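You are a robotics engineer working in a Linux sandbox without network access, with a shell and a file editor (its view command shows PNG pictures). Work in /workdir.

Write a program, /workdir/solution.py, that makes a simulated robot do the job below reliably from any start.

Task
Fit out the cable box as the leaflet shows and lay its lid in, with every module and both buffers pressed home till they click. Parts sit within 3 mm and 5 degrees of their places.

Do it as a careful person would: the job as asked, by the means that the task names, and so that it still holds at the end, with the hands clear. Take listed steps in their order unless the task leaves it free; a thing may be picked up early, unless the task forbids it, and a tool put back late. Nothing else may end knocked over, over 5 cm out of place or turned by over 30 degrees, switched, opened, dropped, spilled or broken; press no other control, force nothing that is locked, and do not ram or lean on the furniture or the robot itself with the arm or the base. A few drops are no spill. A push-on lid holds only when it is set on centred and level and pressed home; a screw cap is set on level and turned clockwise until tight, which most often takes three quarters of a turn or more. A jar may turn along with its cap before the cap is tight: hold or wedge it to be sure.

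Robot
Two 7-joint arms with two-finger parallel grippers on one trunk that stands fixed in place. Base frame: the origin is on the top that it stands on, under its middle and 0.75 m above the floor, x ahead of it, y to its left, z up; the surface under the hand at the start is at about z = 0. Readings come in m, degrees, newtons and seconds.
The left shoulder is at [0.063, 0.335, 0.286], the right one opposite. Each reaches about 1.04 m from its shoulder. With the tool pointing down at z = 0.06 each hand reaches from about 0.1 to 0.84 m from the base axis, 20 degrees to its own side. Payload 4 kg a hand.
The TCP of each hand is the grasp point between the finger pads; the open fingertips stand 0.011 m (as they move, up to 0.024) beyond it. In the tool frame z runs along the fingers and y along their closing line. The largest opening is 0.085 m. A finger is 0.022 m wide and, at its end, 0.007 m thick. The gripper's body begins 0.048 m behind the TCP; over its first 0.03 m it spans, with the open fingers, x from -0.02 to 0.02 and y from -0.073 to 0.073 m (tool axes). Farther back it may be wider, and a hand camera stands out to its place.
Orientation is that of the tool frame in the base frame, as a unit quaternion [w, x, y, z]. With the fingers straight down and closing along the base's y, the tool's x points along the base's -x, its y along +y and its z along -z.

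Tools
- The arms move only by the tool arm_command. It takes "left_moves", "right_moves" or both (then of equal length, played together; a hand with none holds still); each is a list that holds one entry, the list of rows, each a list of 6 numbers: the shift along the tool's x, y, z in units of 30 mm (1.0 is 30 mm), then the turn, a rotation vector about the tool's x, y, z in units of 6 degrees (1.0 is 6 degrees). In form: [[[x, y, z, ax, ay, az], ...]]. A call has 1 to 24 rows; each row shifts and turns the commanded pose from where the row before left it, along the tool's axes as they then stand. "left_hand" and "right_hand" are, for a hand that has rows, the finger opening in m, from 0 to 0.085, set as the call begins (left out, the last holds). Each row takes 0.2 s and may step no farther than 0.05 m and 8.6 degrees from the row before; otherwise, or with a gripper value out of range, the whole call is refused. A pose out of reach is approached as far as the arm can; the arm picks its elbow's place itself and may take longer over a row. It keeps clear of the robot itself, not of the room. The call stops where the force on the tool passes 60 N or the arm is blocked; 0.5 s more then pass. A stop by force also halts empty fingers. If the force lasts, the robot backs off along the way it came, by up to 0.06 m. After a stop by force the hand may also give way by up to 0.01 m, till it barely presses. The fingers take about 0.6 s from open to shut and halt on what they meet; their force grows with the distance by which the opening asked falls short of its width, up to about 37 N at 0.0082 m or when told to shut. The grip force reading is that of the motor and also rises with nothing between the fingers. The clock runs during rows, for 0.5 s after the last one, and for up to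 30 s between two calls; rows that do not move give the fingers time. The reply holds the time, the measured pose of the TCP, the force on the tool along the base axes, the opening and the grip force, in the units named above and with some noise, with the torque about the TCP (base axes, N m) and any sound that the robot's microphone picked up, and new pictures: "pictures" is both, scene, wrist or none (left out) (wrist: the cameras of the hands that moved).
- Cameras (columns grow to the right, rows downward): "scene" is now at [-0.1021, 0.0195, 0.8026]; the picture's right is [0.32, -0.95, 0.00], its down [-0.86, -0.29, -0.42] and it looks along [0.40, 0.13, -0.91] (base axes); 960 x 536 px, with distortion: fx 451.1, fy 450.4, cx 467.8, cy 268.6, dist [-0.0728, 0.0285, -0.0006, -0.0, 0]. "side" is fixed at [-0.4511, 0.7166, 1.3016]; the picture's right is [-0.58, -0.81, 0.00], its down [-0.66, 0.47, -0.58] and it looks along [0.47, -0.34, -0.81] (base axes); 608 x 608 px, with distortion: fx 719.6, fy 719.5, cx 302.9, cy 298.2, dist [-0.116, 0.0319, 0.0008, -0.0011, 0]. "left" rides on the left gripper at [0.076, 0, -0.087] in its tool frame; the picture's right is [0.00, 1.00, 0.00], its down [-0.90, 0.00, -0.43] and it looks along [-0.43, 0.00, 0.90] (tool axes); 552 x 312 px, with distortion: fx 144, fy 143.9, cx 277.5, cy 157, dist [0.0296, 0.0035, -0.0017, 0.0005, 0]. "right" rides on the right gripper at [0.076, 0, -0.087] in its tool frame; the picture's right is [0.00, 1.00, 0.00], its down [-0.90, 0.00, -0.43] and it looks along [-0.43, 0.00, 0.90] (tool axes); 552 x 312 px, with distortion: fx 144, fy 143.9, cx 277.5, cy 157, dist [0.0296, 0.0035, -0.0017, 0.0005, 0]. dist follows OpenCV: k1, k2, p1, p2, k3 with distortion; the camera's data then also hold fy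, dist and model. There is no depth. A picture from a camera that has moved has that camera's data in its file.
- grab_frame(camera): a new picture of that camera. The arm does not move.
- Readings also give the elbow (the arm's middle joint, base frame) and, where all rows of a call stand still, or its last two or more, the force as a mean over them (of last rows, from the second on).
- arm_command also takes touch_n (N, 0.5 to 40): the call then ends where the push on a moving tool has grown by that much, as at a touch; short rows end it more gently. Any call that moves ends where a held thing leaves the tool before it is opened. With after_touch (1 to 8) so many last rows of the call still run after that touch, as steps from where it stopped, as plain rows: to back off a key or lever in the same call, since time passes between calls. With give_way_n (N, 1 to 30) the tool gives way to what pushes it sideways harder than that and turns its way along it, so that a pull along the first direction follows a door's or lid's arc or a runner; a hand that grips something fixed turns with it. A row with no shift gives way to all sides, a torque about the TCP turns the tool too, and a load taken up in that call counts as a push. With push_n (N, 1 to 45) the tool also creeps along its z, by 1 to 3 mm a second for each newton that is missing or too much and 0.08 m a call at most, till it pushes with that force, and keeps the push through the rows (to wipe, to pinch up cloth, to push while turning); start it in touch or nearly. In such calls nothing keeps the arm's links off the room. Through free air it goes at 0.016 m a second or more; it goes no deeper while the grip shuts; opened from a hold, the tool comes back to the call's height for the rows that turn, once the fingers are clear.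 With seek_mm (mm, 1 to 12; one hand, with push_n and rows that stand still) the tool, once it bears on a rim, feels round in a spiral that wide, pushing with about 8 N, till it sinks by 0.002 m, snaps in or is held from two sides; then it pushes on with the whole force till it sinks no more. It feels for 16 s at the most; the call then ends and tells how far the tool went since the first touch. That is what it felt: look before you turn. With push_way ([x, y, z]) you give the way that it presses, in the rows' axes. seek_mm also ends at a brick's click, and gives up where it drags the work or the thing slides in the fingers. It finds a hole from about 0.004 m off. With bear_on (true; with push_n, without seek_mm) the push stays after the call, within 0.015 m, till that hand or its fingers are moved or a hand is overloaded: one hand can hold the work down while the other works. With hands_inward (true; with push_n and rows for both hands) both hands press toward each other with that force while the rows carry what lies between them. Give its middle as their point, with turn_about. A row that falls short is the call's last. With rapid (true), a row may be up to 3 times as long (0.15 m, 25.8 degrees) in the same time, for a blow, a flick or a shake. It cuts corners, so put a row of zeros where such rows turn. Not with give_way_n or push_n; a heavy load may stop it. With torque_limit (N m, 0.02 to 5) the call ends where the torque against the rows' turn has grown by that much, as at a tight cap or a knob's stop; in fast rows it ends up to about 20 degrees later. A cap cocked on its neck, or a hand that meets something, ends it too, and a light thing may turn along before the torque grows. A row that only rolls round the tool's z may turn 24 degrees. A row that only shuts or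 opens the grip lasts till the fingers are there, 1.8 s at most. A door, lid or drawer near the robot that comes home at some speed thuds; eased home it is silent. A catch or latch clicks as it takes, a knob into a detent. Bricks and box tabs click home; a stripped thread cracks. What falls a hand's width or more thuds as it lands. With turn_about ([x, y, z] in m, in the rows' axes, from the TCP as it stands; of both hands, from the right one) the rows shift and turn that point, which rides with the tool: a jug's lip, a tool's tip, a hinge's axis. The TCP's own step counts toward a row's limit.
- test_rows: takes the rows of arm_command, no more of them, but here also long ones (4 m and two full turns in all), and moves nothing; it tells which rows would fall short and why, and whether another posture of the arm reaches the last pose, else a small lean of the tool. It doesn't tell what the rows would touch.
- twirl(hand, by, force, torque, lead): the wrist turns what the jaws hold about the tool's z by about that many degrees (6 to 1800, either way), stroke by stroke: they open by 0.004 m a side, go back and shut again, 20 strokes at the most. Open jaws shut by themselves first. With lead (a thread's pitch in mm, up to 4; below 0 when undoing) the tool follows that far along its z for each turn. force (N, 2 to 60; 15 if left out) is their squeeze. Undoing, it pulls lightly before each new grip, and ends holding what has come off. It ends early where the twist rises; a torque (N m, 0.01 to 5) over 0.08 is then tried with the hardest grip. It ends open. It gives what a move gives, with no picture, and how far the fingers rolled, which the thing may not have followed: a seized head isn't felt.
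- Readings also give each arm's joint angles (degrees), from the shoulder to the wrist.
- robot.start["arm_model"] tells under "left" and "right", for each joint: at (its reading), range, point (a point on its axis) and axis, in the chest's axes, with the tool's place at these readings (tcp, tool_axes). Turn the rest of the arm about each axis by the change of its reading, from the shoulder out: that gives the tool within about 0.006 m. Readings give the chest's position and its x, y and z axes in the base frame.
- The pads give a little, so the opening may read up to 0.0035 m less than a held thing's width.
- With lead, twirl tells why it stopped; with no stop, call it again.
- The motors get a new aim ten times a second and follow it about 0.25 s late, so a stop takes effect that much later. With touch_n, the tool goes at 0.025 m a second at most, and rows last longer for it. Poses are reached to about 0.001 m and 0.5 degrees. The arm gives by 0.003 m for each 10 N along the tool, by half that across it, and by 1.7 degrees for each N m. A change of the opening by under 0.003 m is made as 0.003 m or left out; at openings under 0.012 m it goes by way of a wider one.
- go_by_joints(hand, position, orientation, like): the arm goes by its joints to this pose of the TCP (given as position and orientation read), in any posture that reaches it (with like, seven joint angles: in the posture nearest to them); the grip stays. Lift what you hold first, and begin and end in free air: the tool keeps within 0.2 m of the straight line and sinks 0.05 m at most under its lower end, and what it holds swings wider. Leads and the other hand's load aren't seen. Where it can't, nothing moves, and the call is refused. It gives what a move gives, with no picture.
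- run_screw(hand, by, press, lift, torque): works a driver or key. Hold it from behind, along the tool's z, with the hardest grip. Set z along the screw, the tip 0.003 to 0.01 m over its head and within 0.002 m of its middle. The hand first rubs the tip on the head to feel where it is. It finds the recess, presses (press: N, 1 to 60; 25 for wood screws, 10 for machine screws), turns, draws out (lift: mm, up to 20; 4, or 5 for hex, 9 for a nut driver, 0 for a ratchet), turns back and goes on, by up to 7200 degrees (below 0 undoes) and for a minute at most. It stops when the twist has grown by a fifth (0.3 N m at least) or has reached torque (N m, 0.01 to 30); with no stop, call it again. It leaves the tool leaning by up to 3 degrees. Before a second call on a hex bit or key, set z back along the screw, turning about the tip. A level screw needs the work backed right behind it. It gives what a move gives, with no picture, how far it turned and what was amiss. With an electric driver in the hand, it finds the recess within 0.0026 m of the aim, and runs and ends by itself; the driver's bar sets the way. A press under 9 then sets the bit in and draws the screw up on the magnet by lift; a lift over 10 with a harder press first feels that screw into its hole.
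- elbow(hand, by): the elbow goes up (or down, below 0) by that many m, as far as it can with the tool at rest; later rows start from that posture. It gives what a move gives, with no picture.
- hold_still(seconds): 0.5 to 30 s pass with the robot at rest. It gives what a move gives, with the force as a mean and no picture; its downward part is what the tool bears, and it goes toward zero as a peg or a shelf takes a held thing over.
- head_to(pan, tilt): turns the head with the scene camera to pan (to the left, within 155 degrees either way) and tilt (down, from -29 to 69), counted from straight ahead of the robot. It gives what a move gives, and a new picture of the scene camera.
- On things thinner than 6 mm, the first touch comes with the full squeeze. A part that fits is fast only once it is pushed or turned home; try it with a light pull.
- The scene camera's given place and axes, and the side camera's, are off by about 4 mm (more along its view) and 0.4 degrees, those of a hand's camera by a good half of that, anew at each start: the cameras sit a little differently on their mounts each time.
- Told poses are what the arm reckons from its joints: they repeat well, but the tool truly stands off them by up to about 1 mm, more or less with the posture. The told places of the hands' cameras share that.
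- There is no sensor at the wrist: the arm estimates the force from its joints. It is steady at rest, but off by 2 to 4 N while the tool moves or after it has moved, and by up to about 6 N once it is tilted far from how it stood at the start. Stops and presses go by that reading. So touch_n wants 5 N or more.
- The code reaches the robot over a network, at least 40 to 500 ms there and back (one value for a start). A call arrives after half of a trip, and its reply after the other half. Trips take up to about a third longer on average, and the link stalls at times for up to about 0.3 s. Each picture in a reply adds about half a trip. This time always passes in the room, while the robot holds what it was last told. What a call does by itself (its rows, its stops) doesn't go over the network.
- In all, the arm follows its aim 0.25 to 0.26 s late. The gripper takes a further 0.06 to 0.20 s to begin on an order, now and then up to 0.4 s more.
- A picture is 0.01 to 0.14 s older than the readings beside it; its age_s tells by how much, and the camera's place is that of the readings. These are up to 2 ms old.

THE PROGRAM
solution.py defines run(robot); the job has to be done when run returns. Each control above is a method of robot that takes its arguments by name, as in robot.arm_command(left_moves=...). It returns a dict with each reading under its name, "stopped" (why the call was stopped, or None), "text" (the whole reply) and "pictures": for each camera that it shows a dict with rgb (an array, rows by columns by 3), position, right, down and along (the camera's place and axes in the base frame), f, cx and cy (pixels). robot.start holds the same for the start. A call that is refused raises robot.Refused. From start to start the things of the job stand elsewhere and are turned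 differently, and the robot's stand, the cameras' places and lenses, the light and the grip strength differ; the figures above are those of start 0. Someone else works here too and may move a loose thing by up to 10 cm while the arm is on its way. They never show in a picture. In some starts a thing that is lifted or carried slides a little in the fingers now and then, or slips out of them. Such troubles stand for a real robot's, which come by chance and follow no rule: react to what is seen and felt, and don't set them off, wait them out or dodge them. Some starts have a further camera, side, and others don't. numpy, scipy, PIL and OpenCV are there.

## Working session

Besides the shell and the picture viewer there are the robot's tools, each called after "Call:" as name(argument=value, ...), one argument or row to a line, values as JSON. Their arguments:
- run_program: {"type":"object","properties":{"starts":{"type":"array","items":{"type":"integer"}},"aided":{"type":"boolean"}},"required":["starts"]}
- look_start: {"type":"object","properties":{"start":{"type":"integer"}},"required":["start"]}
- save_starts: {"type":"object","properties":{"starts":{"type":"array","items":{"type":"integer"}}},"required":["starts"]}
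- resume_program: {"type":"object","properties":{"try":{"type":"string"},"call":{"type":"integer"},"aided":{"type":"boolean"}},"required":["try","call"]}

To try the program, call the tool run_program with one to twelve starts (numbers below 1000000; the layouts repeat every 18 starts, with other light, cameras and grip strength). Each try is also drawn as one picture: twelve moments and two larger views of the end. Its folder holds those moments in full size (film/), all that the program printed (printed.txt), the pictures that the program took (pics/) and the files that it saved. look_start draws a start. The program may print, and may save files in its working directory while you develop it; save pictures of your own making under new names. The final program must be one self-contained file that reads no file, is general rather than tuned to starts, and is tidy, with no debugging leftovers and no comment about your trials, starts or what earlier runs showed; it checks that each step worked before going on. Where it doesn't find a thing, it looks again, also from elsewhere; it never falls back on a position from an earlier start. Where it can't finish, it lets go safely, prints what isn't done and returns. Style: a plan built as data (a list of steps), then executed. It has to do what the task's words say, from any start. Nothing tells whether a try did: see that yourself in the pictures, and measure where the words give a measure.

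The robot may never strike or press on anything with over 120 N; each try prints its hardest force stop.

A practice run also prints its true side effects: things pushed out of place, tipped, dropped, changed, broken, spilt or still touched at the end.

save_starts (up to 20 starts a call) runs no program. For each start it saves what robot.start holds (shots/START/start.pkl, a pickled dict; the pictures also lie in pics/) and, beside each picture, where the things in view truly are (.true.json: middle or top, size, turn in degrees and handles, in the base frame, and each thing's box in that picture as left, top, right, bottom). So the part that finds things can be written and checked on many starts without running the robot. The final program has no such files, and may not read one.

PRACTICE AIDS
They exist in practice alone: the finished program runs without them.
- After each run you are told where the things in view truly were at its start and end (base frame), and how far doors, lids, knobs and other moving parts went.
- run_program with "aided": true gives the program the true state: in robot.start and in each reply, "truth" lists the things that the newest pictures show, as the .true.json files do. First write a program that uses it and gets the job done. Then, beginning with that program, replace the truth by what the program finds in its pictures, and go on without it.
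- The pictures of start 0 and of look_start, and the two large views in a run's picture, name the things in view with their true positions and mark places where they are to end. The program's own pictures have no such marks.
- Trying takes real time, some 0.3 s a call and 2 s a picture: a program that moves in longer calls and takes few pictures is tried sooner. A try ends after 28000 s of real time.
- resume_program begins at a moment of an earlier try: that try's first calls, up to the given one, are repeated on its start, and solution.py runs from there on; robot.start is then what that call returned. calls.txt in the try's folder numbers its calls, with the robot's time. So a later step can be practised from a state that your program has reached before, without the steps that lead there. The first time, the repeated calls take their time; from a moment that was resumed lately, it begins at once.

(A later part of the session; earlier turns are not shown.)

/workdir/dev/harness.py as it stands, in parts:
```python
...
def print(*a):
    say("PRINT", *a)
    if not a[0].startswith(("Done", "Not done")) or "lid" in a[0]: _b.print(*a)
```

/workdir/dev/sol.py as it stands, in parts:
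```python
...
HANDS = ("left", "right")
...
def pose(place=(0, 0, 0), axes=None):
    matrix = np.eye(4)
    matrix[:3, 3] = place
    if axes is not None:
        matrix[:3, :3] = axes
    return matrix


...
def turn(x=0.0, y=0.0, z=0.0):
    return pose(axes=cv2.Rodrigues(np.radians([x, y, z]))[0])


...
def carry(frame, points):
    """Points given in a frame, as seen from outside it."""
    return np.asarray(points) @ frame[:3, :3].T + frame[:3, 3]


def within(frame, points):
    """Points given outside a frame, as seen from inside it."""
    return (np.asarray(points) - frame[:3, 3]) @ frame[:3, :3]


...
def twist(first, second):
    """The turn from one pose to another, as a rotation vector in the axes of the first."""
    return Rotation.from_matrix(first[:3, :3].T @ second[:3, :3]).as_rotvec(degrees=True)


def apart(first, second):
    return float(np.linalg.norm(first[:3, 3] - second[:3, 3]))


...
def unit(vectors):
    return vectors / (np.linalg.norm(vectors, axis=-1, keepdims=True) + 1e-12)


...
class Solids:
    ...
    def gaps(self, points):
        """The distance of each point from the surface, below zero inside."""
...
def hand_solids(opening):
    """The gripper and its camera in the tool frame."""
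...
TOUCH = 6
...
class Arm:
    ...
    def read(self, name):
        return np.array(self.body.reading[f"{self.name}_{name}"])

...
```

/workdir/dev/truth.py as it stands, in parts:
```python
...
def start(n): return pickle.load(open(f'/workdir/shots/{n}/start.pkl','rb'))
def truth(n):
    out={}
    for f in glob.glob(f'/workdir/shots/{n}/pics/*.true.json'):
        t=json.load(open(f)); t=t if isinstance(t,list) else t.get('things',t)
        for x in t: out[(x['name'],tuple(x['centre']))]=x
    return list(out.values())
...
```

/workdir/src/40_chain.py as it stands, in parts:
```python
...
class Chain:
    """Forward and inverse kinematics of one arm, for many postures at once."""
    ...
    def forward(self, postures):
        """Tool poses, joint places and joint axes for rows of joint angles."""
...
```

```bash
cd /workdir && cat src/40_chain.py && cat > dev/t_ref.py <<'E'
from rec import *
import re,sys,truth
st=truth.start(0); chest=pose(st["chest position"], np.transpose(st["chest axes"]))
ch={h:Chain(st['arm_model'][h],chest) for h in HANDS}
rows=[]
for f in sorted(glob.glob('/workdir/runs/%s*/log.txt'%sys.argv[1])):
    q={};w={}; held={'left':False,'right':False}
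    for n,l in enumerate(open(f)):
        if not l.startswith('   c'): continue
        h='left' if 'left' in l[:60] else 'right'
        m=re.search(r"'like': (\[.*?\])",l); r=re.search(r" q (\[.*?\])",l)
        if m and h in q:
            e=np.array(eval(r.group(1) if r else m.group(1))); T=ch[h].forward(np.linspace(q[h],e,21))[0]; p=T[:,:3,3]
            dev=np.linalg.norm(p-np.linspace(p[0],p[-1],21),axis=1).max(); sag=min(p[0,2],p[-1,2])-p[:,2].min()
            sp=twist(T[0],T[-1]); od=max(np.linalg.norm(twist(T[0]@turn(*sp*s),t)) for s,t in zip(np.linspace(0,1,21),T))
            up=T[:,2,:3]; tip=np.degrees(np.arccos(np.clip(up@up[0],-1,1)))
            rows.append((not r,held[h],dev,sag,od,tip.max(),tip[-1],np.linalg.norm(sp),q[h],e.tolist(),n))
        if r:
            q[h]=eval(r.group(1)); ww=float(re.search(r" w([\d.-]+)",l).group(1))
            if "_hand': 0.0}" in l and ww>2: held[h]=True
            elif "_hand': " in l: held[h]=False
seen=set()
for r in rows:
    if r[0] and tuple(r[8]) not in seen or (r[1] and not r[0] and r[5]>12):
        seen.add(tuple(r[8])); print('REF' if r[0] else 'ok ','held' if r[1] else 'free','dev %.3f sag %.3f odev %.0f tipmax %.0f tipend %.0f turn %.0f'%r[2:8],r[8],[int(x) for x in r[9]])
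ok=np.array([r[2:8] for r in rows if not r[0] and not r[1]]); print(ok.max(0))
E
cd dev && python t_ref.py 017
```

```text
# ---------------------------------------------------------------- arm kinematics

class Chain:
    """Forward and inverse kinematics of one arm, for many postures at once."""

    def __init__(self, model, chest):
        self.limits = np.array(model["range"], float)
        self.points = carry(chest, model["point"])
        self.axes = unit(np.array(model["axis"]) @ chest[:3, :3].T)
        self.tool = chest @ pose(model["tcp"], Rotation.from_matrix(np.transpose(model["tool_axes"])).as_matrix())
        tools, points, axes = self.forward(-np.array([model["at"]]))
        self.tool, self.points, self.axes = tools[0], points[0], axes[0]
        self.signs = np.sign(self.axes[np.arange(7), [2, 1, 2, 1, 2, 1, 2]])
        self.shoulder = np.append(self.points[0, :2], self.points[1, 2])
        self.upper, self.fore = np.diff(self.points[[1, 3, 5], 2])
        self.hand = self.tool[2, 3] - self.points[5, 2]

    def forward(self, postures):
        """Tool poses, joint places and joint axes for rows of joint angles."""
        count = len(postures)
        axes, place = np.tile(np.eye(3), (count, 1, 1)), np.zeros((count, 3))
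        joints, ways = [], []
        for point, axis, angles in zip(self.points, self.axes, np.radians(postures).T):
            joints.append(axes @ point + place)
            ways.append(axes @ axis)
            axes = axes @ spins(axis, angles)
            place = joints[-1] - axes @ point
        moved = np.tile(np.eye(4), (count, 1, 1))
        moved[:, :3, :3], moved[:, :3, 3] = axes, place
        return moved @ self.tool, np.stack(joints, 1), np.stack(ways, 1)

    def solve(self, tools, swivel=0.0, bend=1):
        """Postures for tool poses with the upper arm rolled by swivel, and how far each is from a joint's end."""
        tools = np.asarray(tools)
        wrist = tools[:, :3, 3] - self.hand * tools[:, :3, 2] - self.shoulder
        fold = ((wrist ** 2).sum(1) - self.upper ** 2 - self.fore ** 2) / (2 * self.upper * self.fore)
        elbow = np.arccos(np.clip(fold, -0.95, 0.995))
        roll = np.full(len(tools), np.radians(swivel))
        out, aside = self.fore * np.sin(elbow) * np.cos(roll), self.fore * np.sin(elbow) * np.sin(roll)
        along = self.upper + self.fore * np.cos(elbow)
        lean = np.arccos(np.clip(wrist[:, 2] / np.hypot(out, along), -1, 1)) - np.arctan2(out, along)
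        swing = np.arctan2(wrist[:, 1], wrist[:, 0]) - np.arctan2(aside, out * np.cos(lean) + along * np.sin(lean))
        postures = np.degrees(np.column_stack([swing, lean, roll, elbow] + [0 * roll] * 3)) * self.signs
        moving = [0, 1, 3]
        for _ in range(4):
            _, joints, ways = self.forward(postures)
            miss = wrist + self.shoulder - joints[:, 5]
            levers = np.cross(ways[:, moving], joints[:, 5:6] - joints[:, moving])
            step = np.linalg.solve(levers @ levers.transpose(0, 2, 1) + 1e-5 * np.eye(3), levers @ miss[..., None])
            postures[:, moving] += np.clip(np.degrees(step[..., 0]), -10, 10)
        straight, joints, _ = self.forward(postures)
        reached = np.linalg.norm(wrist + self.shoulder - joints[:, 5], axis=1) < MM
        rest = self.tool[:3, :3] @ straight[:, :3, :3].transpose(0, 2, 1) @ tools[:, :3, :3] @ self.tool[:3, :3].T
        postures[:, 4:] = self.signs[4:] * np.degrees(np.column_stack([
            np.arctan2(bend * rest[:, 1, 2], bend * rest[:, 0, 2]),
            bend * np.arccos(np.clip(rest[:, 2, 2], -1, 1)),
            np.arctan2(bend * rest[:, 2, 1], -bend * rest[:, 2, 0])]))
        postures = wrapped(postures)
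        return postures, np.where(reached, self.slack(postures), -1.0)

    def slack(self, postures):
        return np.minimum(postures - self.limits[:, 0], self.limits[:, 1] - postures).min(-1)
ok  held dev 0.020 sag 0.000 odev 12 tipmax 13 tipend 0 turn 157 [74, 47, 2, 76, -15, 46, -130] [60, 20, -3, 124, 10, 50, 20]
ok  held dev 0.037 sag 0.000 odev 5 tipmax 44 tipend 44 turn 68 [160, 41, -4, 126, 1, 57, -3] [108, -8, -3, 130, -1, 58, -2]
ok  held dev 0.056 sag 0.000 odev 7 tipmax 45 tipend 45 turn 117 [71, -8, -1, 130, 0, 58, -3] [72, 48, 0, 102, 77, 44, 43]
ok  held dev 0.074 sag 0.002 odev 11 tipmax 30 tipend 30 turn 62 [-26, 20, 1, 118, 131, -85, -35] [0, 6, -4, 124, 65, -13, -20]
REF held dev 0.075 sag 0.000 odev 12 tipmax 57 tipend 57 turn 62 [0, 6, -4, 124, 65, -13, -20] [33, -8, 0, 130, 0, 58, -6]
ok  held dev 0.069 sag 0.003 odev 11 tipmax 31 tipend 31 turn 60 [0, 6, -4, 124, 65, -13, -20] [-27, 20, 1, 120, 129, -84, -35]
ok  held dev 0.103 sag 0.007 odev 11 tipmax 34 tipend 34 turn 91 [-36, 24, 1, 120, 133, -83, -29] [-34, 8, 3, 125, 68, -13, -18]
REF held dev 0.109 sag 0.001 odev 14 tipmax 53 tipend 53 turn 77 [-34, 8, 3, 125, 68, -13, -18] [-36, -8, 0, 130, 0, 58, -3]
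REF held dev 0.087 sag 0.015 odev 10 tipmax 34 tipend 34 turn 94 [-35, 4, 2, 121, 108, -12, -58] [-28, 33, 0, 126, 126, -71, -19]
ok  held dev 0.068 sag 0.000 odev 1 tipmax 20 tipend 20 turn 70 [-32, 1, 5, 116, 134, -16, -86] [10, 13, 1, 113, 121, -40, -69]
ok  held dev 0.059 sag 0.009 odev 1 tipmax 20 tipend 20 turn 67 [10, 13, 1, 113, 121, -40, -69] [53, 25, -2, 111, 107, -62, -51]
REF held dev 0.042 sag 0.015 odev 178 tipmax 90 tipend 90 turn 129 [36, 42, -29, 113, -1, 87, 157] [60, 45, 0, 80, -35, 60, -71]
REF held dev 0.064 sag 0.006 odev 24 tipmax 90 tipend 89 turn 144 [-17, 46, -2, 100, -54, 75, 148] [60, 45, 0, 80, -35, 60, -71]
ok  held dev 0.073 sag 0.000 odev 8 tipmax 59 tipend 59 turn 103 [-17, 46, -2, 100, -54, 75, 148] [37, -8, -1, 130, 0, 58, 148]
ok  held dev 0.033 sag 0.000 odev 10 tipmax 33 tipend 33 turn 60 [37, -8, -1, 130, 0, 58, 148] [38, 21, 0, 124, 25, 2, 73]
REF held dev 0.048 sag 0.000 odev 12 tipmax 70 tipend 70 turn 74 [38, 21, 0, 124, 25, 2, 73] [38, 51, 0, 118, 58, -54, -11]
ok  held dev 0.104 sag 0.012 odev 27 tipmax 69 tipend 69 turn 73 [37, 16, -1, 121, 6, 10, 92] [-17, 57, 0, 107, -65, 65, 163]
REF held dev 0.062 sag 0.007 odev 26 tipmax 91 tipend 90 turn 138 [-19, 44, -2, 108, -60, 70, 151] [60, 45, 0, 80, -35, 60, -71]
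ok  held dev 0.081 sag 0.000 odev 8 tipmax 60 tipend 60 turn 112 [-19, 44, -2, 108, -60, 70, 151] [37, -8, 0, 130, 0, 58, 152]
ok  held dev 0.031 sag 0.000 odev 9 tipmax 33 tipend 33 turn 60 [37, -8, 0, 130, 0, 58, 152] [38, 21, 0, 124, 22, 2, 78]
REF held dev 0.051 sag 0.000 odev 13 tipmax 71 tipend 71 turn 76 [38, 21, 0, 124, 22, 2, 78] [38, 51, 0, 118, 58, -54, -11]
ok  held dev 0.104 sag 0.013 odev 26 tipmax 71 tipend 71 turn 75 [37, 16, -1, 121, 4, 10, 96] [-17, 57, 0, 107, -65, 66, 163]
REF held dev 0.060 sag 0.006 odev 26 tipmax 92 tipend 90 turn 140 [-18, 44, -2, 107, -60, 71, 151] [60, 45, 0, 80, -35, 60, -71]
ok  held dev 0.082 sag 0.000 odev 8 tipmax 60 tipend 60 turn 111 [-18, 44, -2, 107, -60, 71, 151] [37, -8, -1, 130, 0, 58, 151]
ok  held dev 0.038 sag 0.000 odev 11 tipmax 32 tipend 32 turn 61 [37, -8, -1, 130, 0, 58, 151] [38, 22, 0, 124, 29, 2, 70]
REF held dev 0.044 sag 0.000 odev 12 tipmax 71 tipend 71 turn 75 [38, 22, 0, 124, 29, 2, 70] [38, 51, 0, 118, 58, -54, -11]
ok  held dev 0.108 sag 0.014 odev 27 tipmax 71 tipend 71 turn 75 [37, 16, -2, 121, 8, 10, 91] [-17, 57, 0, 107, -65, 66, 163]
ok  held dev 0.126 sag 0.017 odev 12 tipmax 90 tipend 90 turn 91 [89, 50, 1, 113, -53, -48, 15] [34, 11, 1, 117, -1, 82, -2]
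REF held dev 0.029 sag 0.000 odev 22 tipmax 91 tipend 90 turn 135 [8, 56, -7, 94, -43, 76, 151] [37, 29, 0, 113, -8, 67, -10]
REF held dev 0.029 sag 0.000 odev 22 tipmax 91 tipend 90 turn 135 [8, 56, -7, 95, -43, 76, 152] [37, 29, 0, 113, -8, 67, -10]
REF held dev 0.157 sag 0.012 odev 22 tipmax 60 tipend 60 turn 65 [158, 51, -7, 135, -72, -67, -4] [118, -8, 0, 130, 0, 58, -4]
ok  held dev 0.036 sag 0.011 odev 6 tipmax 52 tipend 52 turn 52 [159, 50, -7, 132, -76, -66, -1] [138, 21, -4, 131, -46, -4, -22]
ok  held dev 0.047 sag 0.000 odev 10 tipmax 31 tipend 31 turn 33 [138, 21, -4, 131, -46, -4, -22] [118, -8, 0, 130, 0, 58, -57]
ok  held dev 0.059 sag 0.000 odev 3 tipmax 30 tipend 30 turn 63 [89, -8, -3, 130, 0, 58, -57] [53, 42, 0, 86, -32, 65, -57]
[1.63533638e-01 2.38025441e-02 1.79988758e+02 1.12315127e+02
 1.12315127e+02 1.79903598e+02]
```

```bash
cd /workdir/dev && python - <<'E'
import re
s=open('t_ref.py').read()
s=s.replace("rows.append((not r,held[h],dev,sag,od,tip.max(),tip[-1],np.linalg.norm(sp),q[h],e.tolist(),n))",
"""ang=lambda a,b: np.degrees(np.arccos(np.clip((a*b).sum(-1),-1,1)))
            S=np.array([T[0]@turn(*sp*s) for s in np.linspace(0,1,21)]); geo=unit(np.linspace(up[0],up[-1],21)); zz=T[:,:3,2]; gz=unit(np.linspace(zz[0],zz[-1],21))
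            tilt=ang(zz,np.array([0,0,-1.]))
            rows.append((not r,held[h],ang(up,S[:,2,:3]).max(),ang(up[:,None],geo).min(1).max(),ang(zz,S[:,:3,2]).max(),ang(zz[:,None],gz).min(1).max(),tilt.max()-max(tilt[0],tilt[-1]),tip[-1],q[h],e.tolist(),n,tilt[0],tilt[-1],p[0,2],p[-1,2]))""")
s=s.replace("'dev %.3f sag %.3f odev %.0f tipmax %.0f tipend %.0f turn %.0f'%r[2:8]","'g-slerp %.0f g-geo %.0f z-slerp %.0f z-geo %.0f over %.0f tip %.0f'%r[2:8],'tilt %.0f %.0f z %.2f %.2f'%r[11:]")
open('t_ref.py','w').write(s)
E
python t_ref.py 017 | sort | cut -c1-170; grep -h "refus" ../runs/017_start0/calls.txt | head -3
```

```text
 112.31512703]
REF held g-slerp 11 g-geo 1 z-slerp 14 z-geo 20 over 0 tip 53 tilt 53 0 z 0.30 0.23 [-34, 8, 3, 125, 68, -13, -18] [-36, -8, 0, 130, 0, 58, -3]
REF held g-slerp 11 g-geo 14 z-slerp 11 z-geo 4 over 0 tip 71 tilt 32 60 z 0.15 0.09 [38, 22, 0, 124, 29, 2, 70] [38, 51, 0, 118, 58, -54, -11]
REF held g-slerp 12 g-geo 14 z-slerp 12 z-geo 5 over 0 tip 70 tilt 33 60 z 0.16 0.09 [38, 21, 0, 124, 25, 2, 73] [38, 51, 0, 118, 58, -54, -11]
REF held g-slerp 12 g-geo 15 z-slerp 12 z-geo 6 over 0 tip 71 tilt 33 60 z 0.16 0.09 [38, 21, 0, 124, 22, 2, 78] [38, 51, 0, 118, 58, -54, -11]
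REF held g-slerp 20 g-geo 43 z-slerp 22 z-geo 5 over 0 tip 90 tilt 60 30 z 0.10 0.14 [8, 56, -7, 94, -43, 76, 151] [37, 29, 0, 113, -8, 67, -10]
REF held g-slerp 20 g-geo 44 z-slerp 22 z-geo 5 over 0 tip 90 tilt 61 30 z 0.10 0.14 [8, 56, -7, 95, -43, 76, 152] [37, 29, 0, 113, -8, 67, -10]
REF held g-slerp 22 g-geo 18 z-slerp 21 z-geo 22 over 0 tip 60 tilt 60 0 z 0.09 0.23 [158, 51, -7, 135, -72, -67, -4] [118, -8, 0, 130, 0, 58, -4]
REF held g-slerp 22 g-geo 45 z-slerp 24 z-geo 7 over 0 tip 89 tilt 59 30 z 0.16 0.13 [-17, 46, -2, 100, -54, 75, 148] [60, 45, 0, 80, -35, 60, -71]
REF held g-slerp 24 g-geo 46 z-slerp 26 z-geo 9 over 0 tip 90 tilt 60 30 z 0.16 0.13 [-18, 44, -2, 107, -60, 71, 151] [60, 45, 0, 80, -35, 60, -71]
REF held g-slerp 24 g-geo 46 z-slerp 26 z-geo 9 over 0 tip 90 tilt 60 30 z 0.16 0.13 [-19, 44, -2, 108, -60, 70, 151] [60, 45, 0, 80, -35, 60, -71]
REF held g-slerp 70 g-geo 45 z-slerp 20 z-geo 3 over 0 tip 90 tilt 61 30 z 0.19 0.13 [36, 42, -29, 113, -1, 87, 157] [60, 45, 0, 80, -35, 60, -71]
REF held g-slerp 9 g-geo 15 z-slerp 9 z-geo 3 over 0 tip 34 tilt 52 60 z 0.33 0.19 [-35, 4, 2, 121, 108, -12, -58] [-28, 33, 0, 126, 126, -71, -19]
REF held g-slerp 9 g-geo 2 z-slerp 11 z-geo 12 over 0 tip 57 tilt 57 0 z 0.33 0.23 [0, 6, -4, 124, 65, -13, -20] [33, -8, 0, 130, 0, 58, -6]
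[ 24.93461867  40.51702273  32.06487837  32.79892741   6.97956576
ok  held g-slerp 11 g-geo 1 z-slerp 8 z-geo 12 over 0 tip 34 tilt 60 53 z 0.26 0.30 [-36, 24, 1, 120, 133, -83, -29] [-34, 8, 3, 125, 68, -13, -18]
ok  held g-slerp 26 g-geo 22 z-slerp 26 z-geo 31 over 0 tip 69 tilt 33 59 z 0.20 0.05 [37, 16, -1, 121, 6, 10, 92] [-17, 57, 0, 107, -65, 65, 163]
ok  held g-slerp 26 g-geo 22 z-slerp 26 z-geo 31 over 0 tip 71 tilt 33 60 z 0.20 0.06 [37, 16, -1, 121, 4, 10, 96] [-17, 57, 0, 107, -65, 66, 163]
ok  held g-slerp 27 g-geo 23 z-slerp 27 z-geo 32 over 0 tip 71 tilt 33 60 z 0.20 0.06 [37, 16, -2, 121, 8, 10, 91] [-17, 57, 0, 107, -65, 66, 163]
ok  held g-slerp 7 g-geo 6 z-slerp 6 z-geo 33 over 5 tip 1 tilt 61 60 z 0.19 0.06 [36, 42, -29, 113, -1, 87, 157] [-18, 57, -1, 107, -65, 65, 163]
ok  held g-slerp 8 g-geo 4 z-slerp 8 z-geo 18 over 0 tip 59 tilt 59 0 z 0.16 0.23 [-17, 46, -2, 100, -54, 75, 148] [37, -8, -1, 130, 0, 58, 148]
ok  held g-slerp 8 g-geo 6 z-slerp 8 z-geo 21 over 0 tip 60 tilt 60 0 z 0.16 0.23 [-18, 44, -2, 107, -60, 71, 151] [37, -8, -1, 130, 0, 58, 151]
ok  held g-slerp 8 g-geo 7 z-slerp 8 z-geo 20 over 0 tip 60 tilt 60 0 z 0.16 0.23 [-19, 44, -2, 108, -60, 70, 151] [37, -8, 0, 130, 0, 58, 152]
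```

```bash
cd /workdir/dev && python - <<'E'
s=open('t_ref.py').read()
s=s.replace("n,tilt[0],tilt[-1],p[0,2],p[-1,2]))","n,w.get(h,0),[int(hand_solids(w.get(h,0)/1000).gaps(within(t,carry(T[0],(0,0,.02))))*1000) for t in T[1:11]]))")
s=s.replace("'g-slerp %.0f g-geo %.0f z-slerp %.0f z-geo %.0f over %.0f tip %.0f'%r[2:8],'tilt %.0f %.0f z %.2f %.2f'%r[11:]","r[11:]")
s=s.replace("q[h]=eval(r.group(1)); ww=","q[h]=eval(r.group(1)); w[h]=ww=")
open('t_ref.py','w').write(s)
E
python t_ref.py 017 | sort | cut -c1-170
```

```text
 112.31512703]
REF held (11.6, [-2, 2, 12, 17, 20, 25, 32, 41, 50, 61]) [8, 56, -7, 95, -43, 76, 152] [37, 29, 0, 113, -8, 67, -10]
REF held (11.6, [-2, 2, 13, 17, 20, 25, 33, 42, 51, 62]) [8, 56, -7, 94, -43, 76, 151] [37, 29, 0, 113, -8, 67, -10]
REF held (11.6, [1, 13, 27, 39, 48, 59, 68, 78, 86, 92]) [158, 51, -7, 135, -72, -67, -4] [118, -8, 0, 130, 0, 58, -4]
REF held (11.8, [4, 22, 41, 59, 78, 96, 113, 128, 134, 141]) [-34, 8, 3, 125, 68, -13, -18] [-36, -8, 0, 130, 0, 58, -3]
REF held (11.8, [5, 26, 48, 70, 91, 113, 134, 158, 183, 201]) [36, 42, -29, 113, -1, 87, 157] [60, 45, 0, 80, -35, 60, -71]
REF held (11.8, [5, 7, 15, 25, 38, 51, 66, 83, 101, 120]) [0, 6, -4, 124, 65, -13, -20] [33, -8, 0, 130, 0, 58, -6]
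REF held (11.8, [7, 21, 31, 42, 54, 73, 94, 116, 135, 147]) [-35, 4, 2, 121, 108, -12, -58] [-28, 33, 0, 126, 126, -71, -19]
REF held (12.2, [-1, 2, 10, 16, 25, 32, 28, 21, 19, 22]) [38, 21, 0, 124, 25, 2, 73] [38, 51, 0, 118, 58, -54, -11]
REF held (12.2, [-1, 4, 12, 18, 28, 36, 30, 24, 23, 26]) [38, 22, 0, 124, 29, 2, 70] [38, 51, 0, 118, 58, -54, -11]
REF held (12.2, [-2, 1, 8, 13, 22, 29, 28, 20, 17, 20]) [38, 21, 0, 124, 22, 2, 78] [38, 51, 0, 118, 58, -54, -11]
REF held (12.2, [1, 0, 9, 9, 15, 25, 40, 58, 79, 101]) [-18, 44, -2, 107, -60, 71, 151] [60, 45, 0, 80, -35, 60, -71]
REF held (12.2, [1, 1, 11, 11, 17, 28, 42, 62, 83, 105]) [-19, 44, -2, 108, -60, 70, 151] [60, 45, 0, 80, -35, 60, -71]
REF held (12.2, [4, 5, 14, 15, 10, 27, 48, 68, 89, 112]) [-17, 46, -2, 100, -54, 75, 148] [60, 45, 0, 80, -35, 60, -71]
[ 24.93461867  40.51702273  32.06487837  32.79892741   6.97956576
ok  held (11.8, [-1, 10, 23, 39, 55, 72, 91, 108, 126, 143]) [36, 42, -29, 113, -1, 87, 157] [-18, 57, -1, 107, -65, 65, 163]
ok  held (11.8, [6, 31, 50, 66, 82, 96, 111, 127, 143, 160]) [-36, 24, 1, 120, 133, -83, -29] [-34, 8, 3, 125, 68, -13, -18]
ok  held (12.2, [11, 25, 41, 56, 71, 78, 83, 88, 94, 99]) [37, 16, -1, 121, 4, 10, 96] [-17, 57, 0, 107, -65, 66, 163]
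ok  held (12.2, [11, 26, 43, 58, 72, 76, 81, 87, 93, 99]) [37, 16, -1, 121, 6, 10, 92] [-17, 57, 0, 107, -65, 65, 163]
ok  held (12.2, [12, 28, 44, 60, 74, 78, 84, 91, 97, 103]) [37, 16, -2, 121, 8, 10, 91] [-17, 57, 0, 107, -65, 66, 163]
ok  held (12.2, [5, 20, 35, 52, 69, 87, 99, 113, 127, 141]) [-17, 46, -2, 100, -54, 75, 148] [37, -8, -1, 130, 0, 58, 148]
ok  held (12.2, [5, 21, 37, 54, 72, 90, 104, 118, 131, 145]) [-18, 44, -2, 107, -60, 71, 151] [37, -8, -1, 130, 0, 58, 151]
ok  held (12.2, [5, 22, 37, 55, 72, 90, 105, 118, 131, 145]) [-19, 44, -2, 108, -60, 70, 151] [37, -8, 0, 130, 0, 58, 152]
```

```bash
cd /workdir/dev && python - <<'E'
s=open('t_ref.py').read()
s=s.replace("[int(hand_solids(w.get(h,0)/1000).gaps(within(t,carry(T[0],(0,0,.02))))*1000) for t in T[1:11]]","[(within(t,carry(T[0],(0,0,.02)))*1000).round().astype(int).tolist() for t in T[[1,2,4]]]")
s=s.replace("and r[5]>12","and (r[5]>12 or r[11]<13)")
open('t_ref.py','w').write(s)
E
python t_ref.py 017 | sort | cut -c1-170
```

```text
 112.31512703]
REF held (11.6, [[-2, 11, 15], [-1, 21, 10], [7, 40, 0]]) [8, 56, -7, 95, -43, 76, 152] [37, 29, 0, 113, -8, 67, -10]
REF held (11.6, [[-2, 11, 15], [-2, 22, 9], [6, 41, 0]]) [8, 56, -7, 94, -43, 76, 151] [37, 29, 0, 113, -8, 67, -10]
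REF held (11.6, [[10, -14, 17], [17, -27, 14], [29, -53, 13]]) [158, 51, -7, 135, -72, -67, -4] [118, -8, 0, 130, 0, 58, -4]
REF held (11.8, [[-2, -26, 9], [-7, -51, -3], [-19, -96, -34]]) [-35, 4, 2, 121, 108, -12, -58] [-28, 33, 0, 126, 126, -71, -19]
REF held (11.8, [[11, -17, 27], [14, -39, 33], [-5, -85, 41]]) [36, 42, -29, 113, -1, 87, 157] [60, 45, 0, 80, -35, 60, -71]
REF held (11.8, [[15, 12, 24], [31, 23, 27], [62, 43, 31]]) [-34, 8, 3, 125, 68, -13, -18] [-36, -8, 0, 130, 0, 58, -3]
REF held (11.8, [[7, 0, 23], [16, 0, 26], [36, -5, 31]]) [0, 6, -4, 124, 65, -13, -20] [33, -8, 0, 130, 0, 58, -6]
REF held (12.2, [[-5, -8, 11], [-12, -15, 1], [-27, -23, -19]]) [38, 21, 0, 124, 22, 2, 78] [38, 51, 0, 118, 58, -54, -11]
REF held (12.2, [[-6, -8, 11], [-13, -14, 1], [-30, -21, -19]]) [38, 21, 0, 124, 25, 2, 73] [38, 51, 0, 118, 58, -54, -11]
REF held (12.2, [[-7, -8, 11], [-15, -14, 2], [-33, -21, -18]]) [38, 22, 0, 124, 29, 2, 70] [38, 51, 0, 118, 58, -54, -11]
REF held (12.2, [[-7, 5, -1], [-15, 11, -23], [-30, 26, -63]]) [-18, 44, -2, 107, -60, 71, 151] [60, 45, 0, 80, -35, 60, -71]
REF held (12.2, [[-8, 2, -2], [-18, 5, -23], [-39, 20, -63]]) [-17, 46, -2, 100, -54, 75, 148] [60, 45, 0, 80, -35, 60, -71]
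REF held (12.2, [[-8, 5, -1], [-15, 11, -22], [-32, 27, -62]]) [-19, 44, -2, 108, -60, 70, 151] [60, 45, 0, 80, -35, 60, -71]
[ 24.93461867  40.51702273  32.06487837  32.79892741   6.97956576
ok  held (11.6, [[-2, 0, 21], [-4, 0, 22], [-9, 0, 23]]) [9, 61, -4, 93, -45, 74, 155] [8, 56, -7, 94, -43, 76, 151]
ok  held (11.6, [[-2, 0, 21], [-4, 0, 22], [-9, 0, 23]]) [9, 61, -4, 94, -45, 74, 156] [8, 56, -7, 95, -43, 76, 152]
ok  held (11.6, [[-4, 3, 20], [-8, 5, 20], [-16, 10, 20]]) [118, -8, 0, 130, 0, 58, -57] [89, -8, -3, 130, 0, 58, -57]
ok  held (11.6, [[-6, -12, 21], [-13, -25, 22], [-25, -52, 22]]) [89, -8, -3, 130, 0, 58, -57] [53, 42, 0, 86, -32, 65, -57]
ok  held (11.6, [[-6, 15, 21], [-11, 30, 23], [-17, 60, 29]]) [70, 44, 0, 92, -46, 29, 81] [45, 67, 2, 28, -31, 82, 87]
ok  held (11.6, [[0, 0, 20], [0, 0, 20], [-1, 0, 20]]) [158, 51, -7, 135, -72, -67, -4] [162, 50, -1, 136, -70, -63, -7]
ok  held (11.6, [[2, 0, 19], [4, 0, 19], [8, -1, 18]]) [8, 56, -7, 95, -43, 76, 152] [9, 60, -3, 95, -46, 74, 157]
ok  held (11.6, [[2, 1, 19], [4, 1, 18], [7, 2, 16]]) [8, 56, -7, 94, -43, 76, 151] [9, 60, -3, 96, -46, 74, 157]
ok  held (11.6, [[3, -5, 25], [7, -10, 30], [16, -22, 39]]) [74, 71, -3, 21, 3, 88, 60] [71, 30, -3, 95, 2, 55, 53]
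ok  held (11.6, [[4, 1, 28], [7, 3, 36], [15, 11, 52]]) [138, 21, -4, 131, -46, -4, -22] [118, -8, 0, 130, 0, 58, -57]
ok  held (11.6, [[5, -6, 18], [9, -11, 17], [17, -22, 14]]) [159, 50, -7, 132, -76, -66, -1] [138, 21, -4, 131, -46, -4, -22]
ok  held (11.8, [[-1, 0, 21], [-3, 1, 22], [-5, 2, 24]]) [-34, 8, 3, 125, 68, -13, -18] [-35, 4, 2, 121, 108, -12, -58]
ok  held (11.8, [[-1, 22, 13], [-2, 43, 4], [-3, 81, -16]]) [-26, 20, 1, 118, 131, -85, -35] [0, 6, -4, 124, 65, -13, -20]
ok  held (11.8, [[-15, -20, 8], [-30, -38, -5], [-60, -71, -35]]) [10, 13, 1, 113, 121, -40, -69] [53, 25, -2, 111, 107, -62, -51]
ok  held (11.8, [[-15, -23, 13], [-31, -45, 4], [-64, -86, -18]]) [-32, 1, 5, 116, 134, -16, -86] [10, 13, 1, 113, 121, -40, -69]
ok  held (11.8, [[-2, 0, 21], [-4, 0, 22], [-8, 0, 24]]) [89, 56, 1, 112, -50, -51, 10] [89, 50, 1, 113, -53, -48, 15]
ok  held (11.8, [[-2, 1, 21], [-4, 2, 22], [-7, 4, 24]]) [-35, 4, 2, 121, 108, -12, -58] [-32, 1, 5, 116, 134, -16, -86]
ok  held (11.8, [[-3, 0, 16], [-7, -1, 11], [-13, -1, 3]]) [34, 11, 1, 117, -1, 82, -2] [33, 23, 0, 126, -2, 61, -2]
ok  held (11.8, [[-4, 0, 23], [-9, 0, 26], [-18, 0, 32]]) [38, 56, -26, 113, 5, 73, 156] [36, 42, -29, 113, -1, 87, 157]
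ok  held (11.8, [[-5, -1, 18], [-8, -4, 16], [-13, -12, 13]]) [0, 6, -4, 124, 65, -13, -20] [-27, 20, 1, 120, 129, -84, -35]
ok  held (11.8, [[-8, 4, 26], [-17, 7, 32], [-34, 13, 44]]) [-36, 55, 0, 123, 125, -61, -3] [-36, 24, 1, 120, 133, -83, -29]
ok  held (11.8, [[-9, 4, 26], [-17, 7, 32], [-35, 13, 43]]) [-27, 50, 0, 124, 122, -62, -6] [-26, 20, 1, 118, 131, -85, -35]
ok  held (11.8, [[0, -1, 25], [0, -1, 30], [0, -2, 39]]) [-45, 31, 0, 107, 0, 42, -71] [-44, 22, 1, 99, -1, 59, -70]
ok  held (11.8, [[19, -7, 19], [39, -14, 18], [75, -33, 16]]) [12, 22, 0, 104, 0, 54, -70] [69, 22, -1, 109, 1, 49, -70]
ok  held (11.8, [[20, -7, 19], [39, -14, 17], [77, -32, 15]]) [-44, 22, 1, 99, -1, 59, -70] [12, 22, 0, 104, 0, 54, -70]
ok  held (11.8, [[5, -12, 23], [10, -24, 26], [22, -51, 33]]) [36, 42, -29, 113, -1, 87, 157] [-18, 57, -1, 107, -65, 65, 163]
ok  held (11.8, [[6, 25, 20], [13, 49, 17], [25, 97, 7]]) [-36, 24, 1, 120, 133, -83, -29] [-34, 8, 3, 125, 68, -13, -18]
ok  held (11.8, [[7, 5, 16], [13, 11, 15], [26, 27, 19]]) [89, 50, 1, 113, -53, -48, 15] [34, 11, 1, 117, -1, 82, -2]
ok  held (11.8, [[8, 2, 15], [15, 4, 9], [31, 8, -1]]) [53, 25, -2, 111, 107, -62, -51] [52, 52, -3, 116, 89, -56, -14]
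ok  held (11.8, [[8, 4, 16], [17, 7, 12], [34, 13, 4]]) [-27, 20, 1, 120, 129, -84, -35] [-28, 50, 0, 126, 119, -62, -4]
ok  held (12.0, [[-16, -9, 16], [-34, -13, 12], [-71, -10, 3]]) [80, 34, 2, 83, -10, 50, -150] [51, 38, -1, 97, -1, 60, -6]
ok  held (12.0, [[-8, 7, 17], [-16, 14, 13], [-32, 29, 5]]) [128, -8, -5, 130, -1, 58, -43] [132, 30, -2, 113, 2, 37, -46]
ok  held (12.0, [[15, -10, 31], [31, -18, 41], [65, -29, 61]]) [55, 32, 2, 109, -1, 39, -98] [92, -8, -3, 130, -1, 58, -42]
ok  held (12.0, [[2, 1, 24], [3, 1, 28], [7, 3, 37]]) [79, 41, 2, 90, -13, 35, -146] [80, 34, 2, 83, -10, 50, -150]
ok  held (12.0, [[5, 5, 20], [9, 10, 20], [18, 21, 20]]) [92, -8, -3, 130, -1, 58, -42] [128, -8, -5, 130, -1, 58, -43]
ok  held (12.2, [[-13, 18, 9], [-28, 34, -1], [-61, 59, -19]]) [-17, 46, -2, 100, -54, 75, 148] [37, -8, -1, 130, 0, 58, 148]
ok  held (12.2, [[-13, 21, 10], [-27, 39, -1], [-60, 67, -19]]) [-19, 44, -2, 108, -60, 70, 151] [37, -8, 0, 130, 0, 58, 152]
ok  held (12.2, [[-13, 21, 9], [-27, 39, -1], [-60, 68, -20]]) [-18, 44, -2, 107, -60, 71, 151] [37, -8, -1, 130, 0, 58, 151]
ok  held (12.2, [[-23, 3, 22], [-44, 11, 25], [-83, 42, 30]]) [26, 35, -1, 98, 0, 47, 63] [77, 50, 0, 55, 0, 75, -78]
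ok  held (12.2, [[-4, -1, 23], [-8, -1, 26], [-16, -2, 31]]) [-18, 57, -2, 107, -65, 65, 163] [-19, 44, -2, 108, -60, 70, 151]
ok  held (12.2, [[-4, -1, 23], [-8, -1, 26], [-17, -2, 33]]) [-16, 59, -2, 99, -58, 69, 158] [-17, 46, -2, 100, -54, 75, 148]
ok  held (12.2, [[-5, -1, 22], [-10, -1, 25], [-19, -2, 30]]) [-18, 57, -1, 106, -64, 65, 162] [-18, 44, -2, 107, -60, 71, 151]
ok  held (12.2, [[1, -1, 22], [2, -2, 23], [3, -4, 26]]) [38, 21, 0, 124, 22, 2, 78] [37, 16, -1, 121, 4, 10, 96]
ok  held (12.2, [[1, -1, 22], [2, -2, 23], [3, -4, 26]]) [38, 21, 0, 124, 25, 2, 73] [37, 16, -1, 121, 6, 10, 92]
ok  held (12.2, [[1, -2, 22], [1, -3, 24], [2, -6, 28]]) [38, 22, 0, 124, 29, 2, 70] [37, 16, -2, 121, 8, 10, 91]
ok  held (12.2, [[13, 3, 20], [26, 3, 20], [53, -5, 20]]) [48, 53, 2, 63, -1, 64, -129] [69, 68, 0, 31, 0, 82, -24]
ok  held (12.2, [[17, -4, 16], [32, -11, 10], [60, -29, -3]]) [37, -8, 0, 130, 0, 58, 152] [38, 21, 0, 124, 22, 2, 78]
ok  held (12.2, [[17, -5, 16], [33, -12, 10], [60, -30, -3]]) [37, -8, -1, 130, 0, 58, 148] [38, 21, 0, 124, 25, 2, 73]
ok  held (12.2, [[17, 24, 6], [34, 44, -8], [65, 75, -38]]) [37, 16, -1, 121, 4, 10, 96] [-17, 57, 0, 107, -65, 66, 163]
ok  held (12.2, [[18, -3, 15], [34, -9, 10], [63, -26, -4]]) [37, -8, -1, 130, 0, 58, 151] [38, 22, 0, 124, 29, 2, 70]
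ok  held (12.2, [[19, 23, 6], [36, 43, -9], [68, 74, -39]]) [37, 16, -1, 121, 6, 10, 92] [-17, 57, 0, 107, -65, 65, 163]
ok  held (12.2, [[19, 24, 6], [37, 44, -9], [69, 76, -39]]) [37, 16, -2, 121, 8, 10, 91] [-17, 57, 0, 107, -65, 66, 163]
```

```bash
cd /workdir/dev && cat > t_ref2.py <<'E'
exec(open('t_ref.py').read().split('seen=set()')[0].replace("q[h],e.tolist(),n,","q[h],e.tolist(),h,"))
ang=lambda a,b: np.degrees(np.arccos(np.clip((a*b).sum(-1),-1,1)))
F=[];Y=[]
for r in rows:
    if not r[1]: continue
    a,b=np.array(r[8],float),np.array(r[9]); T,J,_=ch[r[10]].forward(np.linspace(a,b,21)); f={}
    sp=twist(T[0],T[-1]); S=np.array([T[0]@turn(*sp*s) for s in np.linspace(0,1,21)])
    for name,v,vs in (('g',T[:,2,:3],S[:,2,:3]),('x',T[:,:3,0],S[:,:3,0]),('y',T[:,:3,1],S[:,:3,1]),('z',T[:,:3,2],S[:,:3,2])):
        A,B=ang(v,v[0]),ang(v,v[-1])
        f[name+'ex']=(A+B).max()-A[-1]; f[name+'A']=A.max()-A[-1]; f[name+'B']=B.max()-A[-1]; f[name+'min']=np.minimum(A,B).max(); f[name+'lin']=(A-np.linspace(0,A[-1],21)).max(); f[name+'sl']=ang(v,vs).max(); f[name+'sl2']=ang(v[:,None],vs).min(1).max()
        e=np.degrees(np.arcsin(v[:,2].clip(-1,1))); f[name+'up']=e.max()-max(e[0],e[-1]); f[name+'dn']=min(e[0],e[-1])-e.min(); f[name+'abs']=abs(e).max(); f[name+'hi']=e.max(); f[name+'lo']=-e.min()
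    for k in range(7): f['dq%d'%k]=abs(a-b)[k]
    f['sum']=abs(a-b).sum(); f['ratio']=np.linalg.norm(sp)/(apart(T[0],T[-1])+.01)
    F.append(f);Y.append(r[0])
Y=np.array(Y); print(Y.sum(),len(Y))
res=[]
for k in F[0]:
    v=np.array([f[k] for f in F]); err=min((((v>=t)!=Y).sum(),t) for t in v); res.append((err,k))
for e,k in sorted(res)[:6]: print(k,e)
E
python t_ref2.py 017; sed -n 765,790p ../runs/017_start0/log.txt | cut -c1-200 | grep -v REFUSED; grep -n "^47[0-9]" ../runs/017_start0/calls.txt | head -12
```

```text
33 102
ylo (np.int64(9), np.float64(31.315350681261272))
ysl (np.int64(12), np.float64(11.357976574264203))
gmin (np.int64(14), np.float64(22.143181318756636))
gex (np.int64(15), np.float64(4.6823962699397015))
zsl (np.int64(15), np.float64(9.717329715974763))
gsl (np.int64(15), np.float64(10.908450799919581))
   c507 t1125 cpu85 go_ {'hand': 'left', 'like': [-37.0, 8.0, -0.0, 125.0, 67.0, -12.0, -16.0]} (520.7 593.3 298.0 | yaw -185.8 tilt 52.5) q [-34, 8, 3, 125, 68, -13, -18] F [0.0, -2.7, 1.4] w11.8   
PRINT While trying to click a buffer into the left hole: the robot refused go_by_joints: it found no way there; nothing moved.
   c508 t1128 cpu86 go_ {'hand': 'left', 'like': [-33.0, 4.0, 3.0, 121.0, 108.0, -12.0, -58.0]} (520.1 593.3 338.4 | yaw -185.7 tilt 52.5) q [-35, 4, 2, 121, 108, -12, -58] F [-0.4, -1.5, 0.1] w11.8  
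   c509 t1136 cpu90 go_ {'hand': 'left', 'like': [-35.0, 1.0, 2.0, 116.0, 136.0, -16.0, -87.0]} (520.1 593.3 379.3 | yaw -185.7 tilt 52.9) q [-32, 1, 5, 116, 134, -16, -86] F [-0.9, -0.7, 1.0] w11.8  
   c510 t1139 cpu90 go_ {'hand': 'left', 'like': [10.0, 13.0, 1.0, 113.0, 121.0, -40.0, -69.0]} (508.2 86.7 287.7 | yaw -253.1 tilt 43.7) q [10, 13, 1, 113, 121, -40, -69] F [3.1, 1.5, -1.0] w11.8   
   c511 t1142 cpu90 go_ {'hand': 'left', 'like': [54.0, 25.0, 0.0, 111.0, 106.0, -63.0, -51.0]} (100.4 -181.4 288.1 | yaw 45.0 tilt 59.8) q [53, 25, -2, 111, 107, -62, -51] F [2.3, 0.6, 1.2] w11.8   
   c512 t1145 cpu90 go_ {'hand': 'left', 'like': [54.0, 51.0, 0.0, 116.0, 88.0, -59.0, -15.0]} (100.8 -182.1 88.0 | yaw 45.0 tilt 60.2) q [52, 52, -3, 116, 89, -56, -14] F [3.2, 1.6, 1.1] w11.8   
470:470 1033.5 s arm_command
471:471 1034.3 s arm_command
472:472 1035.9 s arm_command
473:473 1038.6 s go_by_joints
474:474 1043.5 s go_by_joints
475:475 1048.7 s go_by_joints
476:476 1051.1 s go_by_joints
477:477 1051.2 s test_rows
478:478 1054.2 s arm_command
479:479 1056.3 s arm_command
```

```bash
cd /workdir && cat > dev/lg.sh <<'E'
#!/bin/bash
# lg.sh run from to  : compact log lines
sed -n "$2,$3p" /workdir/runs/$1/log.txt | sed -e "s/'//g" -e 's/ q \[[^]]*\]//' -e 's/stopped in row \([0-9]*\).*changed by.*/TOUCH r\1/' -e 's/\(left\|right\)_moves: /n/' -e 's/ cpu[0-9]*//' -e 's/, like: \[[^]]*\]//' -e 's/| yaw //g' -e 's/ tilt / /g' -e 's/^ *//' -e 's/ *$//' | grep -v "test_rows.*every row" | awk '/^view/{printf " v%s", $2; next} {printf "\n%s", $0}' | cut -c1-${4:-170}; echo
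E
chmod +x dev/lg.sh; grep -n "hold \|entered" runs/017_start0/log.txt | tail -8;  grep -n "hold \|entered" runs/017_start2/log.txt | tail -8
```

```text
576: hold [-1.5 -0.7  2. ] [-0.1 -1.3 -0.1]
583: entered True [ 0.  -0.7 -1.5]
629: hold [-0.5 -0.4 -3. ] [-0.7  0.2  0.2]
639: hold [-0.5 -0.4 -2.7] [-1.1  0.2  0.2]
644: entered True [-0.   0.1 -0. ]
1032: hold [ 1.7 -0.2  0.2] [ 0.   1.3 -0. ]
1038: hold [ 1.5 -0.4  0.2] [ 0.   1.2 -0. ]
1044: entered True [0.7 0.4 2.3]
503: hold [0.2 0.4 0.1] [ 0.1 -0.  -0. ]
508: entered True [ 0.5  0.5 -0.8]
556: hold [ 1.7  0.3 -1. ] [-0.1 -0.1  0.2]
566: hold [ 1.9  0.5 -0.9] [-0.3 -0.   0.1]
571: entered True [-0.1 -0.2 -0.6]
795: hold [-5.4 -0.1  5. ] [ 0.  -0.8 -0. ]
801: hold [-5.5  0.   5. ] [ 0.  -0.8 -0. ]
806: entered True [ 0.1 -0.3  3.5]
```

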